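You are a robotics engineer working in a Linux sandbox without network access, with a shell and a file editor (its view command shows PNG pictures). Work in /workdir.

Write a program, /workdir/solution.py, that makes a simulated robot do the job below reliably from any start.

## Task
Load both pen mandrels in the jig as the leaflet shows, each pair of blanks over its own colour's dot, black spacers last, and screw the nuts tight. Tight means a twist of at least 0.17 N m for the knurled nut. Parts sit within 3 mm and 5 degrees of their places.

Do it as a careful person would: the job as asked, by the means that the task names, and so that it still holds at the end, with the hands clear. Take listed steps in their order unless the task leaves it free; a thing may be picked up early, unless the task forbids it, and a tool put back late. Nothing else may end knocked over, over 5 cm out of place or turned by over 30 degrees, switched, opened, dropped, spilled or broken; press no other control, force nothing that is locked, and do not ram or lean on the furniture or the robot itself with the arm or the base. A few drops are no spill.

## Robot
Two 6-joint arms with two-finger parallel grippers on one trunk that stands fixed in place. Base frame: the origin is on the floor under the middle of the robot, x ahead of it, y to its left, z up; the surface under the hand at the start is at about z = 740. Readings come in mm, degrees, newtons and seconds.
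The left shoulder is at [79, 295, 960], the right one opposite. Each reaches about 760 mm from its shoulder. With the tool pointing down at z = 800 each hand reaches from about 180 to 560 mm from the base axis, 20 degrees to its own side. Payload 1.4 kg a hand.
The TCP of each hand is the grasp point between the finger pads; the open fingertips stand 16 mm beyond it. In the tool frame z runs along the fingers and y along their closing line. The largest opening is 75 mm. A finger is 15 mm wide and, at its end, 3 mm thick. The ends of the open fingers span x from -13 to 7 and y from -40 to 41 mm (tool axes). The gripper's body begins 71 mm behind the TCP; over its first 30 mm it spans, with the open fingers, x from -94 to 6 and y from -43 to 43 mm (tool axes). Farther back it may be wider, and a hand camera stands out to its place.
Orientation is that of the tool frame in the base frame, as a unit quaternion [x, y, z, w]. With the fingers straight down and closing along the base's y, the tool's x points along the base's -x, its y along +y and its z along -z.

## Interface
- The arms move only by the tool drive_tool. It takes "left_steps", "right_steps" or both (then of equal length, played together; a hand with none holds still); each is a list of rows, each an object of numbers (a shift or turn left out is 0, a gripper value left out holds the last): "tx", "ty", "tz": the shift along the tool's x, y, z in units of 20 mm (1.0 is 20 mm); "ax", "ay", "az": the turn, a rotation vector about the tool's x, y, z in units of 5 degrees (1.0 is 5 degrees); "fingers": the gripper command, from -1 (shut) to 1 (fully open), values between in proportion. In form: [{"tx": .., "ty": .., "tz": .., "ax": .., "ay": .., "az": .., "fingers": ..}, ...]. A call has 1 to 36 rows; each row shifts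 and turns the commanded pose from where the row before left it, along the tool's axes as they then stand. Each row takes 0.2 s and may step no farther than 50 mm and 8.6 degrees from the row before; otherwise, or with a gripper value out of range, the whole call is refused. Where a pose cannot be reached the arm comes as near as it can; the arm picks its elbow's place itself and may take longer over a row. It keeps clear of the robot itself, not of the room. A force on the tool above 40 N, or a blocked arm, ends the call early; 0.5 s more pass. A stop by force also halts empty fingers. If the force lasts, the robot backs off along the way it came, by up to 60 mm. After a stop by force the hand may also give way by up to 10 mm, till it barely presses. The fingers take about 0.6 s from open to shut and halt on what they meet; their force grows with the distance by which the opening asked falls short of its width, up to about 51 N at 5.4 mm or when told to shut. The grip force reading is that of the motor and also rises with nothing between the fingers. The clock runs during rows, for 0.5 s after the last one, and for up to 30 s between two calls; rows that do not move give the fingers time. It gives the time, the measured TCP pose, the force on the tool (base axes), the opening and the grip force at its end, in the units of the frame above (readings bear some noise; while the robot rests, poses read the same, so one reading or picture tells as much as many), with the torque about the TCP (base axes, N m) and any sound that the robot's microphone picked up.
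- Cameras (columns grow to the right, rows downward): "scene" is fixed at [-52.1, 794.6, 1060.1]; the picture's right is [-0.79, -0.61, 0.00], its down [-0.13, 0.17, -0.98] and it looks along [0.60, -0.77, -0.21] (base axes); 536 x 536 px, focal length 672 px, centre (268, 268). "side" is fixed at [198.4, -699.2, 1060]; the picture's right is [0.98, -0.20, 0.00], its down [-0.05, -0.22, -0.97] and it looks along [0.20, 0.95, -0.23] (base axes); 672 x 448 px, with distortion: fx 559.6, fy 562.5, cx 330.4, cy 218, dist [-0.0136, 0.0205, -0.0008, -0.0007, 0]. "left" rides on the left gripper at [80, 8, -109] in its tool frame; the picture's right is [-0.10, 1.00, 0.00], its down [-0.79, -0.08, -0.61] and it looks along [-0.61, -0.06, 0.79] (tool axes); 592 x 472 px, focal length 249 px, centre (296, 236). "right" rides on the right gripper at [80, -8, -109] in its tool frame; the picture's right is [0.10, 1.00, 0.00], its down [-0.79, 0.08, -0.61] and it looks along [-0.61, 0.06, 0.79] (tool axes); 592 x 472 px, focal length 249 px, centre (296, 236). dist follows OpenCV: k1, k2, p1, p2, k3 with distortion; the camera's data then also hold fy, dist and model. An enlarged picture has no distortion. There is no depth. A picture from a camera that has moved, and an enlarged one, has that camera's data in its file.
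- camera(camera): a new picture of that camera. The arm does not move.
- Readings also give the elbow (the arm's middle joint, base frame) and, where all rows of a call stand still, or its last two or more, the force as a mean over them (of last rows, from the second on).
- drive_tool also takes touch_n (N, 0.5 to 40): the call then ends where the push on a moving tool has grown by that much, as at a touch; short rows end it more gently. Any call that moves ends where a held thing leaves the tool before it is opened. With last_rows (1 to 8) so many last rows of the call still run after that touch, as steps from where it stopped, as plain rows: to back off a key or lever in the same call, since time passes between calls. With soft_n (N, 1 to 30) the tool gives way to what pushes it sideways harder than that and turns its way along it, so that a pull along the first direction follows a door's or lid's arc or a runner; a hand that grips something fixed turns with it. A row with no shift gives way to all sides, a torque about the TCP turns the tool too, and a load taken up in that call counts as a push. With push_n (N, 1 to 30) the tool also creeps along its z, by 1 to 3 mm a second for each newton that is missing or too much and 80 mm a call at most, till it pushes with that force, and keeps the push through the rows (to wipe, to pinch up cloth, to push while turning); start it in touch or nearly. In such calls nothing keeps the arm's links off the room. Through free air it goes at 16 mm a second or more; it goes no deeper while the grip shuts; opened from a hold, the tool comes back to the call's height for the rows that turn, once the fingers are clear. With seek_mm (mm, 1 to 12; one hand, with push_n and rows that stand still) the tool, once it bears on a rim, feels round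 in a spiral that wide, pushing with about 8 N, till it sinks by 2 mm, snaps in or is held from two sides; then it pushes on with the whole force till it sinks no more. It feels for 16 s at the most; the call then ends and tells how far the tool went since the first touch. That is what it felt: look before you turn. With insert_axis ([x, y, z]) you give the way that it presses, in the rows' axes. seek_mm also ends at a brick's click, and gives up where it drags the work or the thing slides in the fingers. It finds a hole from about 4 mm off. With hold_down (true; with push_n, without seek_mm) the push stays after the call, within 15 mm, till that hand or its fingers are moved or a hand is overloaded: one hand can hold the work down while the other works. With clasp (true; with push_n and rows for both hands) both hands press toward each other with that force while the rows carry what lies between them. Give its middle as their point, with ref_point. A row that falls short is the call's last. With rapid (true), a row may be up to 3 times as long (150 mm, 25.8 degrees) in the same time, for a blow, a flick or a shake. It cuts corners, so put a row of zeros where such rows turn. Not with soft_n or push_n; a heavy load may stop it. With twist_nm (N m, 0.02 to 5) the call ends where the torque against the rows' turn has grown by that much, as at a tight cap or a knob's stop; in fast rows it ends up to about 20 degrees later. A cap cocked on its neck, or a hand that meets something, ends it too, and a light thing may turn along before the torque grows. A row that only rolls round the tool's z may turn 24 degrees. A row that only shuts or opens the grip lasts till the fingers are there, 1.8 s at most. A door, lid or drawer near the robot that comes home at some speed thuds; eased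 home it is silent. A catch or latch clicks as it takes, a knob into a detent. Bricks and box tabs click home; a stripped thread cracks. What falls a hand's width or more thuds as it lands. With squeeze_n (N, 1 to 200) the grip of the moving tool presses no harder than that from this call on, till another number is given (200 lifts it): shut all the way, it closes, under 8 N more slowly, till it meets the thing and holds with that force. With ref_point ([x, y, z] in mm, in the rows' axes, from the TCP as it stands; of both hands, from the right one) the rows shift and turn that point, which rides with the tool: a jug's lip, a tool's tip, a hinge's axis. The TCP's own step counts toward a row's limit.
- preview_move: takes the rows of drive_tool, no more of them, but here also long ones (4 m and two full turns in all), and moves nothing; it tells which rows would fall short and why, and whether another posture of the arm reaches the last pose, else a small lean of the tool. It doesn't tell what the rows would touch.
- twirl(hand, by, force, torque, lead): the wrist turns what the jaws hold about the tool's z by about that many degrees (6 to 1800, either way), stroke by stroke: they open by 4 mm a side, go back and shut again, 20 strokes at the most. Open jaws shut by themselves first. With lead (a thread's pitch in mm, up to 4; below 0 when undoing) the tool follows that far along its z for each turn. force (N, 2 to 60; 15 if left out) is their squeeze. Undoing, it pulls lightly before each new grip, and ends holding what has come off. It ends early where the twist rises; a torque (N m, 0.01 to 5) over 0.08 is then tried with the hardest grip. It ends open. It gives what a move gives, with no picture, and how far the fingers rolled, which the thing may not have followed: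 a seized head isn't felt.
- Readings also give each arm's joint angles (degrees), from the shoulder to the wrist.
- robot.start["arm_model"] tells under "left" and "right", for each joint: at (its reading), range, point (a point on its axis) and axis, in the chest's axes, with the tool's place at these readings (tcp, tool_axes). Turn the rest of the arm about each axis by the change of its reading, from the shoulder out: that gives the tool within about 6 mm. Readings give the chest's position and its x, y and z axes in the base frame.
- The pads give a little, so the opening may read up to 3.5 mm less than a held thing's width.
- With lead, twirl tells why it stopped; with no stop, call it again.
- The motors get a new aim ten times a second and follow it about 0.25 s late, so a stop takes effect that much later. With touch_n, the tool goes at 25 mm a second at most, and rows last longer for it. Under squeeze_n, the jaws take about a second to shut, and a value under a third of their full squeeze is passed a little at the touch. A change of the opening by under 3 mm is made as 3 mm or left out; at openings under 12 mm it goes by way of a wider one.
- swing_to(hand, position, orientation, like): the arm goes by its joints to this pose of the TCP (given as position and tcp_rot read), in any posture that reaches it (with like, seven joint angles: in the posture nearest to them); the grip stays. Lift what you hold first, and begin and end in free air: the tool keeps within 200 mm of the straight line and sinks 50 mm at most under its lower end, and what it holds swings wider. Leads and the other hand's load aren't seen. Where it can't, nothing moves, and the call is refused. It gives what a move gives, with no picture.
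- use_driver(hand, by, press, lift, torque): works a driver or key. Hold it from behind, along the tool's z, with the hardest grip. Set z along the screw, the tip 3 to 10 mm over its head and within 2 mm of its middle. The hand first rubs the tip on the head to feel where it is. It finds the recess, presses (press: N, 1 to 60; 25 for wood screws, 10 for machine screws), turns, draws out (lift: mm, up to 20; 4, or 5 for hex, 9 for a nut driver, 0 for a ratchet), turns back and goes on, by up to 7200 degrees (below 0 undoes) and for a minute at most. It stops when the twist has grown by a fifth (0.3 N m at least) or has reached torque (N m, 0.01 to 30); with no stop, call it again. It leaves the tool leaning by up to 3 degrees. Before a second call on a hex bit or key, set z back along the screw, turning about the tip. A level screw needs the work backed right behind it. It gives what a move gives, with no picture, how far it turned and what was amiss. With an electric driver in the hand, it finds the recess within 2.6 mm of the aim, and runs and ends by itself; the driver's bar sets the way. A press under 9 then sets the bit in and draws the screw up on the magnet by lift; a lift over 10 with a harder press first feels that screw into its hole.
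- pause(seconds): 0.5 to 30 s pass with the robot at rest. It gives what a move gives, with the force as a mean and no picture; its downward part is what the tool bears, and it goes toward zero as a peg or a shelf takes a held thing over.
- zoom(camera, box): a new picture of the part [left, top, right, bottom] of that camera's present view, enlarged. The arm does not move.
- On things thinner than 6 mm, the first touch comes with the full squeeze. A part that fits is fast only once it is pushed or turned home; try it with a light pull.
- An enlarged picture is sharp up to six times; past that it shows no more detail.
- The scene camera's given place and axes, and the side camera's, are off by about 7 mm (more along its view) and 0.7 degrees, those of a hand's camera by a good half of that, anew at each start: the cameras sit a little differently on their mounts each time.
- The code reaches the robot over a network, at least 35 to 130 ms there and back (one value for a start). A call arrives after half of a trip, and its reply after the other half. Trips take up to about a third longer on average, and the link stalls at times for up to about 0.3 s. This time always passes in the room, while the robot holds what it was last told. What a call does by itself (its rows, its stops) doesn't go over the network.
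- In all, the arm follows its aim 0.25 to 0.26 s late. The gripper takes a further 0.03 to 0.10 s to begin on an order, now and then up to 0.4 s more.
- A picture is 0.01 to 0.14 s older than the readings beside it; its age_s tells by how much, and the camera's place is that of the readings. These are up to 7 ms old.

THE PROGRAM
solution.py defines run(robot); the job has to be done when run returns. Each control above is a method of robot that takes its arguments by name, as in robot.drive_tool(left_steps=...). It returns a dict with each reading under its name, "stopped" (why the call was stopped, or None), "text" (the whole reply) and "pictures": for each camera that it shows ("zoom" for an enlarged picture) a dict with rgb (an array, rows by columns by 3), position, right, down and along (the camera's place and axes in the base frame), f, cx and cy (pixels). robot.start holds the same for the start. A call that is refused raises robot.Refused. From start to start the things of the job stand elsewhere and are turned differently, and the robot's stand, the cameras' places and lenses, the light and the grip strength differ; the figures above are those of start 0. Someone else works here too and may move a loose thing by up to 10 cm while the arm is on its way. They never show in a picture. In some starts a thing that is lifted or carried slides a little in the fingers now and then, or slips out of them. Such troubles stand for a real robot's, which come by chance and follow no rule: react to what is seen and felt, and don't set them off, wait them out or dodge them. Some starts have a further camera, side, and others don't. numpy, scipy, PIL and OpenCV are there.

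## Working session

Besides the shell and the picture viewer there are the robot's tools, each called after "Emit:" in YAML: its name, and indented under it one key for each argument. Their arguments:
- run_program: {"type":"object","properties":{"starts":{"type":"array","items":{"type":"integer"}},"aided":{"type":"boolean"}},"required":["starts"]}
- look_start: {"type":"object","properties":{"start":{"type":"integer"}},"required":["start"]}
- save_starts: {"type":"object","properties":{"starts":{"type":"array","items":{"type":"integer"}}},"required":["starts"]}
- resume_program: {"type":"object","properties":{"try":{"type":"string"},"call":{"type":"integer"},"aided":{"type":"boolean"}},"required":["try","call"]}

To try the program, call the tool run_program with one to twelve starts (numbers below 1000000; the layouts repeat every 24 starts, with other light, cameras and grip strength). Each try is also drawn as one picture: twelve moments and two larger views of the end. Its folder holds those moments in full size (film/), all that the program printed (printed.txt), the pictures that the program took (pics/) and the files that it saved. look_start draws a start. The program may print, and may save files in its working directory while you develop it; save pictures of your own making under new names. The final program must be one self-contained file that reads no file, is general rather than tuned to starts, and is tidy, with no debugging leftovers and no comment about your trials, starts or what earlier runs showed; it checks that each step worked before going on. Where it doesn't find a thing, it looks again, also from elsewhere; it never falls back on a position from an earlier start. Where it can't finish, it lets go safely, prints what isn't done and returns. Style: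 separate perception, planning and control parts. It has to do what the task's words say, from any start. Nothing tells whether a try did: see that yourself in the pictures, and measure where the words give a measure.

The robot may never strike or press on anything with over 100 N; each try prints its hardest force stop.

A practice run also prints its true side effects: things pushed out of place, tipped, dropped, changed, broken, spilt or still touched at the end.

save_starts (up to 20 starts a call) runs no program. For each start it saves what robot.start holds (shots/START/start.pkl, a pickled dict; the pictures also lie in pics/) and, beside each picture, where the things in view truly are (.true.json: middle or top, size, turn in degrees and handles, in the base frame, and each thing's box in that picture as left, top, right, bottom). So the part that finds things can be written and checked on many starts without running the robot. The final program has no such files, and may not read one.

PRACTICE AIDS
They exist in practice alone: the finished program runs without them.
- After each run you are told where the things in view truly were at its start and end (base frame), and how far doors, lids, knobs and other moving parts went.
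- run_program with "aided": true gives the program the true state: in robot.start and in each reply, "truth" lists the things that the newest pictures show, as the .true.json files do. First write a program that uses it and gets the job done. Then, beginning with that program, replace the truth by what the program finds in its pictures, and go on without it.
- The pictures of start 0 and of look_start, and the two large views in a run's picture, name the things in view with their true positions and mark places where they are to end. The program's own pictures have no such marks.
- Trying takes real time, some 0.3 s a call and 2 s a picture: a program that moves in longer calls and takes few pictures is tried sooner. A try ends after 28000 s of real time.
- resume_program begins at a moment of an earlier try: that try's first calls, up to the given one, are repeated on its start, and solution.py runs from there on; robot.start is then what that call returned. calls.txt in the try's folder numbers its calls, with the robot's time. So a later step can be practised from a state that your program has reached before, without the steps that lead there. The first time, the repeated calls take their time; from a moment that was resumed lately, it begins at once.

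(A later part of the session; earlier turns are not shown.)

```bash
cd /workdir; wc -l src/*; cat src/d_planning.py
```

```text
   221 src/a_base.py
   839 src/b_perception.py
   214 src/c_calibration.py
   783 src/d_planning.py
   283 src/e_control.py
   184 src/f_survey.py
   557 src/g_skills.py
   148 src/h_job.py
  3229 total

# ======================================================================================
# Planning
# ======================================================================================

FAR = 60.0                                               # clearances count up to this
BRUSH = 6.0                                              # how far the fingers may be bent aside by the jig


def finger_balls():
    """Balls (x, y, z, radius) that fill one finger; y counts from its inner face."""
    balls = []
    for z in (14, 10.5, 6, 0.5, -6, -14, -23, -33, -44, -56):
        radius = (3 + 0.3 * (16 - z)) / 2
        low, high = np.interp(z, [-56, -44, -23, 14], [-98, -84, -44, -6.5]) + 1.3 * radius, 6.5 - radius
        balls += [(x, radius, z, radius) for x in np.linspace(low, high, int((high - low) / radius / 1.6) + 2)]
    return np.array(balls)


FINGER_BALLS = finger_balls()
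HAND_BALLS = np.array([(x, y, -75, 14) for x in (-83, -63, -44, -25, -5) for y in (-32, -11, 11, 32)]
                      + [(-80, 0, -96, 16)] + [(-43, 0, z, 31) for z in (-105, -130, -155, -178)]
                      + [(x, 0, -118, 9) for x in (0, 14, 28, 42, 56, 70)])
CAMERA_BALL = np.array([0, 0, -12, 19.0])                # in the camera's axes


def prisms(body):
    """Rounded prisms (half x, half y, rounding, low, high) that bound a body."""
    if body.kind == "jig":
        return [(*JIG_HALF, 0, 0, JIG_HEIGHT), (*JIG_FOOT, 0, 0, FOOT_HEIGHT)]
    if body.kind == "rack":
        return [(*RACK_HALF, 0, 0, RACK_HEIGHT), (*RACK_FOOT, 0, 0, FOOT_HEIGHT)]
    if body.kind == "mandrel":
        return [(0, 0, SHANK_RADIUS, 0, SHANK), (0, 0, COLLAR_FLAT * 1.15, SHANK, COLLAR_TOP),
                (0, 0, ROD_RADIUS, COLLAR_TOP, MANDREL)]
    radius, height = PARTS[body.kind]
    return [(radius, radius, 0, 0, height) if body.kind in BLANKS else (0, 0, radius, 0, height)]


def block(low, high):
    """An upright box as a solid."""
    return pose_of(np.add(low, high) / 2, np.eye(3)), np.subtract(high, low) / 2, 0.0


def solids_of(body, lenient=False):
    """A blank, which tips over easily, is given a berth; if lenient, the fingers may brush the jig and the rack."""
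    berth, shapes = 2.5 * (body.kind in BLANKS), prisms(body)
    if lenient and body.kind in ("jig", "rack"):         # and they may come down on the foot
        berth, shapes = -BRUSH, shapes[:1]
    return [(pose_of(body.point([0, 0, (low + high) / 2]), body.axes), np.array([x, y, (high - low) / 2 + berth]),
             rounding + berth) for x, y, rounding, low, high in shapes]


def column(place, radius, height=75.0):
    return pose_of(place + height / 2 * UP, np.eye(3)), np.array([0, 0, height / 2]), radius


def balls_of(body):
    """Balls that cover a body, in the frame that it is posed in."""
    balls = []
    for x, y, rounding, low, high in prisms(body):
        radius = np.hypot(x, y) + rounding
        inset = min(radius, (high - low) / 2)
        for z in np.linspace(low + inset, high - inset, int((high - low) / (radius + 6)) + 1):
            balls.append((*body.point([0, 0, z]), radius))
    return np.array(balls)


def hulls_of(body):
    """Sets of points whose hulls cover a body."""
    hulls = []
    for x, y, rounding, low, high in prisms(body):
        corners = np.array(list(product({x, -x}, {y, -y}, (low - 0.5, high + 0.5))))
        hulls.append(body.point(np.vstack(corners[:, None] + arc(rounding + 1 + min(x, 10) / 4, 0, 12)[:, :3])))
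    return hulls


def finger_hulls(pose, gap):
    """Sets of points whose hulls cover the ends of the fingers."""
    corners = np.array([(x, gap / 2 + y, z) for z, thick, low in ((18, 5, -9), (-14, 15, -36)) for x in (low, 9) for y in (-2, thick)])
    return [carried(pose, corners * [1, side, 1]) for side in (1, -1)]


def distances(points, solids):
    """From each point to the nearest solid."""
    flat = points.reshape(-1, 3)
    nearest = np.full(len(flat), 2 * FAR)
    columns = np.ascontiguousarray(flat.T)
    for pose, half, rounding in solids:
        bounds = np.abs(pose[:3, :3]) @ (half + [rounding, rounding, 0]) + 1.5 * FAR
        near = np.flatnonzero((np.abs(columns - pose[:3, 3:]) < bounds[:, None]).all(0))
        x, y, z = np.abs(pose[:3, :3].T @ (columns[:, near] - pose[:3, 3:])) - half[:, None]
        side = np.hypot(np.maximum(x, 0), np.maximum(y, 0)) + np.minimum(np.maximum(x, y), 0) - rounding
        gap = np.hypot(np.maximum(side, 0), np.maximum(z, 0)) + np.minimum(np.maximum(side, z), 0)
        nearest[near] = np.minimum(nearest[near], gap)
    return nearest.reshape(points.shape[:-1])


class World:
    """What is known to be on the table."""
    STAND = [block((-200, -420, 770), (160, 420, 850))]
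    UNSEEN = [block((AREA[0][0], -1000, TABLE), (1200, 1000, TABLE + RACK_SEAT + MANDREL + 5))]

    def __init__(self):
        self.bodies, self.jig, self.clutter = [], None, list(self.UNSEEN)
        self.stacks, self.spots, self.mishaps = [], None, []

    def solids(self, without=(), lenient=False):
        clutter = [(pose, half, rounding - 2 * BRUSH * lenient) for pose, half, rounding in self.clutter]
        return self.STAND + clutter + [solid for body in self.bodies if body not in without for solid in solids_of(body, lenient)]

    def screens(self):
        return [solid for body in self.fixtures for solid in solids_of(body)]

    def by_a_foot(self, body):
        """Whether a part rests on the table close to the jig or the rack."""
        return (body.kind in PARTS and body.at[2] < TABLE + 15
                and distances(body.point(np.outer([0, 1], body.height * UP)), self.screens()).min() < PARTS[body.kind][0] + 12)

    def of_kind(self, *kinds):
        return [body for body in self.bodies if body.kind in kinds]

    @property
    def fixtures(self):
        return self.of_kind("jig", "rack")

    def loose(self, *kinds):
        """Those that are not yet in the jig."""
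        return [body for body in self.of_kind(*kinds) if not any(body in stack.bodies for stack in self.stacks)]

    def missing(self):
        """The kinds of which the map holds too few."""
        return [kind for kind, count in COUNTS.items() if len(self.of_kind(kind)) < count]

    def misgivings(self, chain, poses):
        """What it costs to use tool poses like those at which a step has failed."""
        return sum(3.0 * (np.linalg.norm(difference(poses, pose) * TURN_WEIGHT, axis=-1) < 90)
                   for other, pose in self.mishaps if other is chain)

    def changed(self, without, added=()):
        other = copy(self)
        other.bodies = [body for body in self.bodies if body not in without] + list(added)
        return other

    def mark_spots(self):
        """Places to put a part down at: those amid the things that stand on the table."""
        known = np.array([body.at[:2] for body in self.bodies], np.float32)
        grid = np.stack(np.meshgrid(*[np.arange(*ends, 20.0) for ends in AREA], TABLE), -1).reshape(-1, 3)
        hull = cv2.convexHull(known)
        self.spots = grid[[cv2.pointPolygonTest(hull, (x, y), True) > 5 for x, y, _ in grid]]


def arm_balls(chain, joints, gap, load=None):
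    """Centres and radii of balls that cover forearm, hand and load."""
    links = chain.links(joints)
    tool = links[..., 5, :, :] @ chain.tool
    camera = [*carried(chain.mount(), CAMERA_BALL[None, :3])[0], CAMERA_BALL[3]]
    balls = np.vstack([FINGER_BALLS, FINGER_BALLS * [1, -1, 1, 1], HAND_BALLS, camera] + ([balls_of(load)] if load else []))
    sides = np.sign(balls[:, 1:2]) * (np.arange(len(balls)) < 2 * len(FINGER_BALLS))[:, None]
    centres = carried(tool, balls[:, :3]) + sides * (np.asarray(gap)[..., None] / 2 * tool[..., :3, 1])[..., None, :]
    elbow, wrist, knuckle, palm = np.moveaxis(chain.riding(links, chain.points)[..., 2:, :], -2, 0)
    limb = [wrist + share * (elbow - wrist) for share in (0, 0.17, 0.34, 0.5)] + [knuckle + (knuckle - palm) / 3]
    return np.concatenate([centres, np.stack(limb, -2)], -2), np.r_[balls[:, 3], [48] * len(limb)]


def clearance(chain, joints, solids, gap, load=None, table=True):
    """How far the arm, with this opening and load, stays from the solids and from the table."""
    centres, radii = arm_balls(chain, joints, gap, load)
    room = distances(centres, solids) - radii
    above = centres[..., 2] - radii - TABLE
    above[..., :0 if table else 2 * len(FINGER_BALLS)] = FAR
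    return np.minimum(np.minimum(room, above).min(-1), FAR)


# ---- Ways through free air -------------------------------------------------------------

LEVERS = np.array([9.0, 9.0, 7.0, 4.5, 3.5, 2.5])        # mm that a degree of each joint may move the hand


def span(a, b):
    return np.linalg.norm((a - b) * LEVERS, axis=-1)


def route(chain, start, goal, solids, gap, load=None, margin=22.0):
    """Joint poses from start to goal that keep the margin; near their ends, as much of it as can be gained."""
    ends = clearance(chain, np.array([start, goal]), solids, gap, load)
    places = chain.pose(np.array([start, goal]))[:, :3, 3]

    def free(joints):
        away = np.linalg.norm(chain.pose(joints)[:, None, :3, 3] - places, axis=-1)
        return clearance(chain, joints, solids, gap, load) >= np.minimum(margin, (ends - 1.5 + gain * away).min(1))

    def passable(a, b):
        return free(np.linspace(a, b, int(span(a, b) / 14) + 3)[1:-1]).all()

    def shortened(way):
        last = next(k for k in range(len(way) - 1, 0, -1) if k == 1 or passable(way[0], way[k]))
        return [way[0]] + (shortened(way[last:]) if last < len(way) - 1 else [way[last]])

    random = np.random.default_rng(0)
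    for gain, count in ((0.2, 300), (0.08, 300), (0.08, 900)):
        if passable(start, goal):
            return [start, goal]
        share = np.clip(random.uniform(-0.4, 1.4, (count, 1)), 0, 1)
        scatter = (random.normal(size=(count, 6)) - [0, 0.8, 0, 0, 0, 0]) * random.uniform(2, 28, (count, 1)) * [0.4, 1, 1, 0.4, 0.4, 0.3]
        scatter[:, 3] -= scatter[:, 1:3].sum(1) * random.uniform(0.5, 1, count)   # the hand keeps most of its lean
        nodes = np.clip(start + share * (goal - start) + scatter, *chain.limits.T)
        nodes = np.vstack([start, goal, nodes[free(nodes)]])
        tightness = clearance(chain, nodes, solids, gap, load).clip(10) ** -2.0
        costs, checked = (span(nodes[:, None], nodes) ** 2 + 60 ** 2) * (tightness + tightness[:, None]), set()
        for _ in range(200):
            before = dijkstra(costs, indices=1, return_predecessors=True)[1]
            if before[0] < 0:
                break
            way = [0]
            while way[-1] != 1:
                way.append(before[way[-1]])
            barred = [pair for pair in zip(way, way[1:]) if pair not in checked and not passable(*nodes[list(pair)])]
            if not barred:
                return shortened(nodes[way])
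            checked.update(zip(way, way[1:]))
            for a, b in barred:
                costs[a, b] = costs[b, a] = 0
    return None


def paced(way, step):
    """Joint poses along a way, at most step apart, easing in and out."""
    lengths = np.r_[0, np.cumsum([max(span(a, b), np.abs(a - b).sum() * step / 7.5) for a, b in zip(way, way[1:])])]
    marks = [0.0]
    while marks[-1] < lengths[-1] or len(marks) < 2:
        corner = np.abs(lengths - marks[-1]).min()
        marks.append(min(lengths[-1], marks[-1] + min(step, step / 3 + corner / 2)))
    return np.stack([np.interp(marks[1:], lengths, column) for column in np.transpose(way)], -1)


# ---- Places to look from ---------------------------------------------------------------

OVER_FLOOR = 6.0 * UP                                    # where a small part would show


def perches_of(fixture):
    """Places over the top and the foot of the jig or the rack, where a dropped part may come to rest."""
    (x, y, _, _, top), (foot_x, foot_y, _, _, foot) = prisms(fixture)
    plate = [(u, v, top) for u, v in product(evenly(x - 8, 17), evenly(y - 8, 17))]
    ledge = [(u, v, foot) for u, v in product(evenly(foot_x - 7, 17), evenly(foot_y - 7, 17)) if abs(u) > x or abs(v) > y]
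    return fixture.point(plate + ledge) + OVER_FLOOR


def in_sight(chain, joints, points, solids):
    """How well each pose's wide view would show each point, from 0 to 1."""
    cameras = chain.pose(joints) @ chain.mount()
    rays = points - cameras[:, None, :3, 3]
    local, length = rays @ cameras[:, :3, :3], np.linalg.norm(rays, axis=-1)
    across, down = np.moveaxis(local[..., :2] / np.maximum(local[..., 2:], 1), -1, 0)
    quality = ((np.abs(across) < 1.08) & (down > -0.86) & (down < -0.2)
               & (rays[..., 2] < -0.42 * length)) * np.clip((620 - length) / 200, 0, 1)
    rows, columns = np.nonzero(quality)
    toward = rays[rows, columns] / rays[rows, columns][:, 2:]
    for rise in (12, 32, 55):
        quality[rows, columns] *= distances(points[columns] + rise * toward, solids) > 4
    return quality


def from_a_corner(chain, joints, body, solids):
    """How well each pose would show a body from all of its three axes at once."""
    eyes = (chain.pose(joints) @ chain.mount())[:, :3, 3]
    return in_sight(chain, joints, body.middle[None], solids)[:, 0] * np.abs(unit(body.local(eyes))).min(1)


def viewpoints(chain, world, count, lowest, tilts, random):
    """Random poses in free air, with the hand no lower than lowest and leaning within tilts."""
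    azimuth, reach = random.uniform(-85, 85, count), random.uniform(230, 600, count)
    places = chain.points[0] * [1, 1, 0] + heading(azimuth) * reach[:, None]
    places[:, 2] = random.uniform(lowest, 1060, count)
    axes = tool_axes(azimuth + random.normal(0, 22, count), random.uniform(*tilts, count),
                     random.normal(0, 1, count) * random.choice([10, 50], count))
    joints, reached = chain.solve(pose_of(places, axes), rounds=10)
    joints = joints[reached & (places[:, 0] > AREA[0][0] + 10)]
    return joints[clearance(chain, joints, world.solids(), FULL_GAP) > 28]


# ---- Grips and transfers ---------------------------------------------------------------

AZIMUTHS = np.arange(0.0, 360.0, 10.0)
STAND_OFF = 45.0                                         # from where the hand comes to a rod, and leaves it
EASY = 10.0                                              # transfers that cost less leave the hand ample room
ROD_PINCH, SHALLOW_PINCH = (-1, 0, 3), (-1.5, 0, 14)     # the shallow one is for parts that touch a wall
NUT_LIFT = 35.0                                          # from the spacer to clear over the tip
FLATTEST = 75.0                                          # the tool's lean while it stands a mandrel on the table
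JAW_ROOM = 6.0                                           # between each open finger and the thing
< truncated lines 302-503 >
...):
    """Poses to both sides of this one from which the camera shows a place past what the hand holds."""
    ahead, found = forward(tool), []
    aside, back = np.array(list(product((45, 35, 25), range(70, 131, 10)))).T
    for left in (np.cross(UP, ahead), np.cross(ahead, UP)):
        poses = shifted(tool, np.outer(aside, left) - np.outer(back, ahead))
        cameras = poses @ arm.chain.mount()
        _, down, along = np.einsum("ni,nij->jn", place - cameras[:, :3, 3], cameras[:, :3, :3])
        joints, reached = arm.chain.solve(poses)
        room = clearance(arm.chain, joints, world.solids(), arm.gap, arm.load)
        usable = reached & (room > 10) & (down > -0.8 * along)
        if usable.any():
            found.append(poses[usable][(np.minimum(room, 17) + aside / 4 - back / 20)[usable].argmax()])
    return sorted(found, key=lambda pose: level_distance(pose[:3, 3], arm.pose[:3, 3]))


def free_depth(arm, pose, most, world):
    """How far the hand can sink from a pose, with a rod between its fingers."""
    depths = np.arange(most, 0, -2.0)[::-1]
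    joints, reached = arm.chain.solve(shifted(pose, -np.outer(depths, UP)), arm.joints)
    free = reached & (clearance(arm.chain, joints, world.solids(), arm.gap + 8) > 3.5)
    return depths[np.cumprod(free) > 0].max(initial=0.0)


def free_turn(arm, pose, centre, solids):
    """How far the hand can swing from a pose, clockwise round the upright through centre."""
    angles = -np.arange(3.0, 160, 3)
    joints, reached = arm.chain.solve(swung(pose, centre, angles))
    free = (reached & (slack_of(arm.chain, joints) > 2) & (np.abs(joints[:, 4] - 90) < 60)
            & (clearance(arm.chain, joints, solids, 50) > 8))
    return angles[np.cumprod(free) > 0].min(initial=0.0)


def best_wrench(arms, world, stack):
    """The arm, grip and azimuth from which a nut on its rod can be turned farthest at a stroke."""
    nut, options = stack.bodies[-1], []
    poses = pose_of(nut.at, np.eye(3)) @ np.array([grip.tool(AZIMUTHS) for grip in WRENCH_GRIPS])
    for arm in arms:
        costs = stance_costs(arm.chain, poses, ((0, 0, 8), (0, -8, 8), (STAND_OFF, 0, 8)), world.solids(stack.bodies), 50)
        costs = costs / 3 - clockwise_runs(costs) + np.c_[[grip.cost for grip in WRENCH_GRIPS]]
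        grip, azimuth = np.unravel_index(costs.argmin(), costs.shape)
        options.append((costs.min(), arm, WRENCH_GRIPS[grip], AZIMUTHS[azimuth]))
    return min(options, key=lambda option: option[0])[1:]


class Stack:
    """One socket of the jig and what stands in it, from the mandrel up."""

    def __init__(self, jig, side):
        self.colour, self.bodies = jig.colours[side > 0], []
        self.socket = jig.point([0, side * SOCKET_OFFSET, JIG_HEIGHT])
        self.threaded = self.tight = False               # the state of its nut

    @property
    def needs(self):
        """The kind of thing that comes next; None when all are on."""
        kind = (*ORDER, None)[len(self.bodies)]
        return self.colour if kind == "blank" else kind

    @property
    def filled(self):
        """How high up the mandrel its parts reach."""
        return FIRST_SEAT + sum(part.height for part in self.bodies[1:])

    @property
    def thread_start(self):
        """Where a nut rests before it is turned."""
        return self.bodies[0].point(NUT_START * UP)

    def shift(self, change):
        for body in self.bodies:
            body.at = body.at + change

    def entry(self, body):
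        """Where the body's lower face meets the socket or the rod."""
        return self.bodies[0].top if self.bodies and body.kind != "mandrel" else self.socket

    def seat(self, body):
        if body.kind == "mandrel":
            return self.socket - (SHANK + SOCKET_DEPTH) * UP
        return self.bodies[0].point(self.filled * UP)


@dataclass(eq=False)
class Transfer:
    """One arm takes a body with a grip and brings it to a stack, to a spot on the table, or only upright."""
    arm: object
    body: Body
    grip: Grip
    taking: float                                        # azimuths, in the body's and in the goal's axes
    leaving: float
    goal: object
    cost: float


def best_transfer(arm, body, grips, taking, leaving, goal):
    """The cheapest pairing of the costs of taking a body and of leaving it."""
    costs = taking[:, :, None] + leaving[:, None, :]
    if body.kind == "mandrel":                           # its hexagon has to meet the socket's
        costs = costs + np.where((AZIMUTHS[:, None] - AZIMUTHS) % 60 == 0, 0, np.inf)
    grip, first, second = np.unravel_index(costs.argmin(), costs.shape)
    return Transfer(arm, body, grips[grip], AZIMUTHS[first], AZIMUTHS[second], goal, costs.min())


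def cheapest(transfers):
    return min((each for each in transfers if each and each.cost < np.inf), key=lambda each: each.cost, default=None)


def direct_transfer(arms, world, bodies, stack):
    """The best way to bring one of the bodies to the stack in one go; None if there is none."""
    options = []
    for arm, body in product(arms, bodies):
        if body.lying:
            continue
        grips = grips_for(body)
        taking = pick_costs(arm.chain, world, body, grips)
        if np.isfinite(taking).any():
            options.append(best_transfer(arm, body, grips, taking, fit_costs(arm.chain, world, body, grips, stack), stack))
    return cheapest(options)


def raising(arms, world, mandrel):
    """The best way to take up a mandrel that lies; None if there is none."""
    grips = lying_grips(mandrel)
    return cheapest(best_transfer(arm, mandrel, grips, pick_costs(arm.chain, world, mandrel, grips),
                                  np.zeros((len(grips), len(AZIMUTHS))), None) for arm in arms)


def within_reach(arms, world, body, most=np.inf):
    """Whether a hand can take a part up at less than this cost."""
    return any(pick_costs(arm.chain, world, body, grips).min() < most
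               for grips in (grips_for(body), relay_grips(body))[:1 + (body.kind in PARTS)] for arm in arms)


def placings(world, body, spot, upright):
    """Ways to put a part down on a spot."""
    if upright:
        return [replace(body, at=spot, axes=yawed(world.jig.yaw + yaw)) for yaw in (0, 30, -30)[:1 + 2 * (body.kind in BLANKS)]]
    return [body.moved(spot + PARTS[body.kind][0] * UP - body.middle, yaw * UP) for yaw in (0, 50, -50, 100, -100, 150, -150)]


def best_placing(world, body, ways, suits, upright):
    """The best of the ways (arm, grips as taken, grips as left, costs of taking) to a spot where suits(world, part) holds."""
    room = distances(world.spots + 8 * UP, world.solids([body]))
    order = np.argsort(level_distance(world.spots, world.jig.point([-140, 0, 0])) / 8 - np.minimum(room, 70))
    found = []
    for spot in world.spots[order][room[order] > 30][:80 * bool(ways)]:
        if any(level_distance(spot, option.goal.middle) < 35 for option in found):
            continue
        for moved in placings(world, body, spot, upright):
            after = world.changed([body], [moved])
            option = cheapest(best_transfer(arm, body, grips, taking, pick_costs(arm.chain, after, moved, leaving), moved)
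                              for arm, grips, leaving, taking in ways)
            if option and suits(after, moved):
                found.append(option)
                break
        if len(found) > 2:
            break
    return cheapest(found)


def relay(arms, world, body, suits, upright=True):
    """A way to move a part to a free spot that suits it; None if there is none."""
    grips, ways = lying_grips(body) if body.lying and upright else relay_grips(body), []
    for arm in arms:
        taking = pick_costs(arm.chain, world, body, grips)
        best = [k for k in np.argsort(taking.min(1))[:6] if taking[k].min() < np.inf]
        leaving = [replace(grips[k], lean=0, tilt=min(grips[k].tilt, steepest(body))) if upright else grips[k] for k in best]
        ways += [(arm, [grips[k] for k in best], leaving, taking[best])] * bool(best)
    return best_placing(world, body, ways, suits, upright)


def overturning(arms, world, stack):
    """A way to take a nut off its rod and to put it down so steeply that it falls on its other face."""
    nut, grip = stack.bodies[-1], Grip(90, 5.5, (-1, 0, 11))
    poses, stages = nut.pose @ grip.tool(AZIMUTHS[None]), ((0, 0, 8), (0, NUT_LIFT, 8), (STAND_OFF, 0, 8))
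    ways = [(arm, [grip], [grip], stance_costs(arm.chain, poses, stages, world.solids(stack.bodies), 50)) for arm in arms]
    return best_placing(world, Body("nut", nut.at, turned([-127, 0, 0])), ways, lambda *_: True, upright=False)


def blockers_of(arms, world, body):
    """The fewest neighbours that keep the hands from a part; none if moving them would not help."""
    blockers = sorted((other for other in world.loose(*PARTS) if other is not body and level_distance(other.at, body.at) < 190),
                      key=lambda other: -level_distance(other.at, body.at))
    if within_reach(arms, world, body) or not within_reach(arms, world.changed(blockers), body):
        return []
    for other in list(blockers):
        if within_reach(arms, world.changed([each for each in blockers if each is not other]), body):
            blockers.remove(other)
    return blockers


def clear_way(arms, world, body, depth=1):
    """A way to move one of the neighbours that keep the hands from a part."""
    blockers = blockers_of(arms, world, body)
    option = cheapest(relay(arms, world, other, lambda after, _: within_reach(arms, after.changed(blockers), body))
                      for other in blockers)
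    return option or cheapest(clear_way(arms, world, other, depth - 1) for other in blockers if depth)


def suiting(arms, stacks, most):
    """A test of whether a part can be taken to one of the stacks at less than this cost."""
    def suits(world, part):
        direct = cheapest(direct_transfer(arms, world, [part], stack) for stack in stacks)
        return direct is not None and direct.cost < most
    return suits


def bring_out(arms, world, bodies, stacks):
    """A step toward having one of these parts where it can be taken to one of the stacks."""
    for most in (EASY, np.inf):
        option = cheapest(relay(arms, world, body, suiting(arms, stacks, most)) for body in bodies)
        if option:
            return option
    return (cheapest(relay(arms, world, body, lambda after, part: standing_cost(arms, after, part) < 6, upright=False)
                     for body in bodies if body.lying) or cheapest(clear_way(arms, world, body) for body in bodies))


def raised(chain, pose, mandrel, height):
    """Poses by which a hand that holds a lying mandrel at this height draws it up till it hangs."""
    ways = -np.outer(np.linspace(0, height, 9), mandrel.axes[:, 2])
    level = ways[np.abs(level_distance(pose[:3, 3] + ways, chain.points[0]) - 370).argmin()]
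    angles = np.radians(np.arange(15.0, 91, 15))[:, None]
    return shifted(pose, (1 - np.cos(angles)) * level + np.sin(angles) * height * UP)


def hanging_pose(arm, pose):
    """The steep pose of the tool at this place from which its camera best sees a hanging mandrel."""
    poses = pose_of(pose[:3, 3], tool_axes(bearing(forward(pose)), np.array([28.0, 18, 8, 0])))
    joints, reached = arm.chain.solve(poses, arm.joints)
    return poses[np.argmax(reached & (slack_of(arm.chain, joints) > 3))]


def hole_under(world, place):
    """Where a mandrel stands that has slid into a hole right under this place; None if there is no hole."""
    rack = world.of_kind("rack")[0]
    floors = ([rack.point([side * RACK_PITCH / 2, 0, RACK_SEAT]) for side in (1, -1)]
              + [stack.socket - SHANK * UP for stack in world.stacks])
    return next((floor for floor in floors if level_distance(floor, place) < 12), None)


def parking_pose(arm, world):
    """The pose of the held mandrel on the nearest free spot; it leans if the hand can't get so flat."""
    spots = world.spots[distances(world.spots + 8 * UP, world.solids()) > 25]
    to_tool, options = np.linalg.inv(arm.load.pose), []
    lean = max(np.degrees(np.arccos(-to_tool[2, 2])) - FLATTEST, 0) * np.cross(UP, forward(to_tool))
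    for spot in sorted(spots, key=lambda spot: level_distance(spot, arm.held.at)):
        azimuths = bearing(spot - arm.chain.points[0]) + np.array([0.0, 25, -25]) - bearing(forward(to_tool))
        poses = pose_of(spot, yawed(azimuths) @ turned(lean))
        stages = ((0, 0, 10), (0, JIG_HEIGHT + 14, 10), (STAND_OFF, 0, 10))
        costs = stance_costs(arm.chain, poses @ to_tool, stages, world.solids(), FULL_GAP / 2)
        if costs.min() < np.inf and within_reach([arm], world, arm.load.posed(poses[costs.argmin()]), 7):
            room = distances(spot[None] + 8 * UP, world.solids())[0]
            options.append((costs.min() + level_distance(spot, arm.held.at) / 40 - min(room, 60) / 10, poses[costs.argmin()]))
        if len(options) > 7:
            break
    return min(options, key=lambda option: option[0], default=(0, None))[1]


def shut_in(arms, world):
    """The parts that the hands could hardly get at with the mandrels in the jig, and the stacks as they then are."""
    later = world.changed(world.loose("mandrel", *PARTS))
    stacks = [copy(stack) for stack in world.stacks]
    for stack in stacks:
        mandrel = Body("mandrel", np.zeros(3))
        stack.bodies = [replace(mandrel, at=stack.seat(mandrel))]
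        later.clutter = later.clutter + [column(stack.socket, 18, MANDREL - SHANK)]
    return [part for part in world.loose(*PARTS) if not within_reach(arms, later, part, 8)], stacks


def next_transfer(arms, world):
    """What to move next, going through the leaflet's steps on both mandrels in turn."""
    level = min(len(stack.bodies) for stack in world.stacks)
    stacks = [stack for stack in world.stacks if len(stack.bodies) == level]
    urgent, later = [part for part in world.loose(*PARTS) if part.at[2] > TABLE + 40], stacks
    if not any(stack.bodies for stack in world.stacks):
        urgent, later = shut_in(arms, world)
    for part in urgent:                                  # they would only get harder to reach
        early = bring_out(arms, world, [part], later)
        if early:
            return early
    option = (cheapest(raising(arms, world, mandrel) for mandrel in world.loose("mandrel") if mandrel.lying)
              or cheapest(direct_transfer(arms, world, world.loose(stack.needs), stack) for stack in stacks))
    if option is None and level == 0:
        return cheapest(clear_way(arms, world, mandrel) for mandrel in world.loose("mandrel"))
    if option is None:
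        return cheapest(bring_out(arms, world, world.loose(stack.needs), [stack]) for stack in stacks)
    if level > 0 and option.cost > EASY + 1:
        detour = relay(arms, world, option.body, suiting(arms, [option.goal], EASY))
        return detour if detour and detour.cost + 3 < option.cost else option
    return option
```

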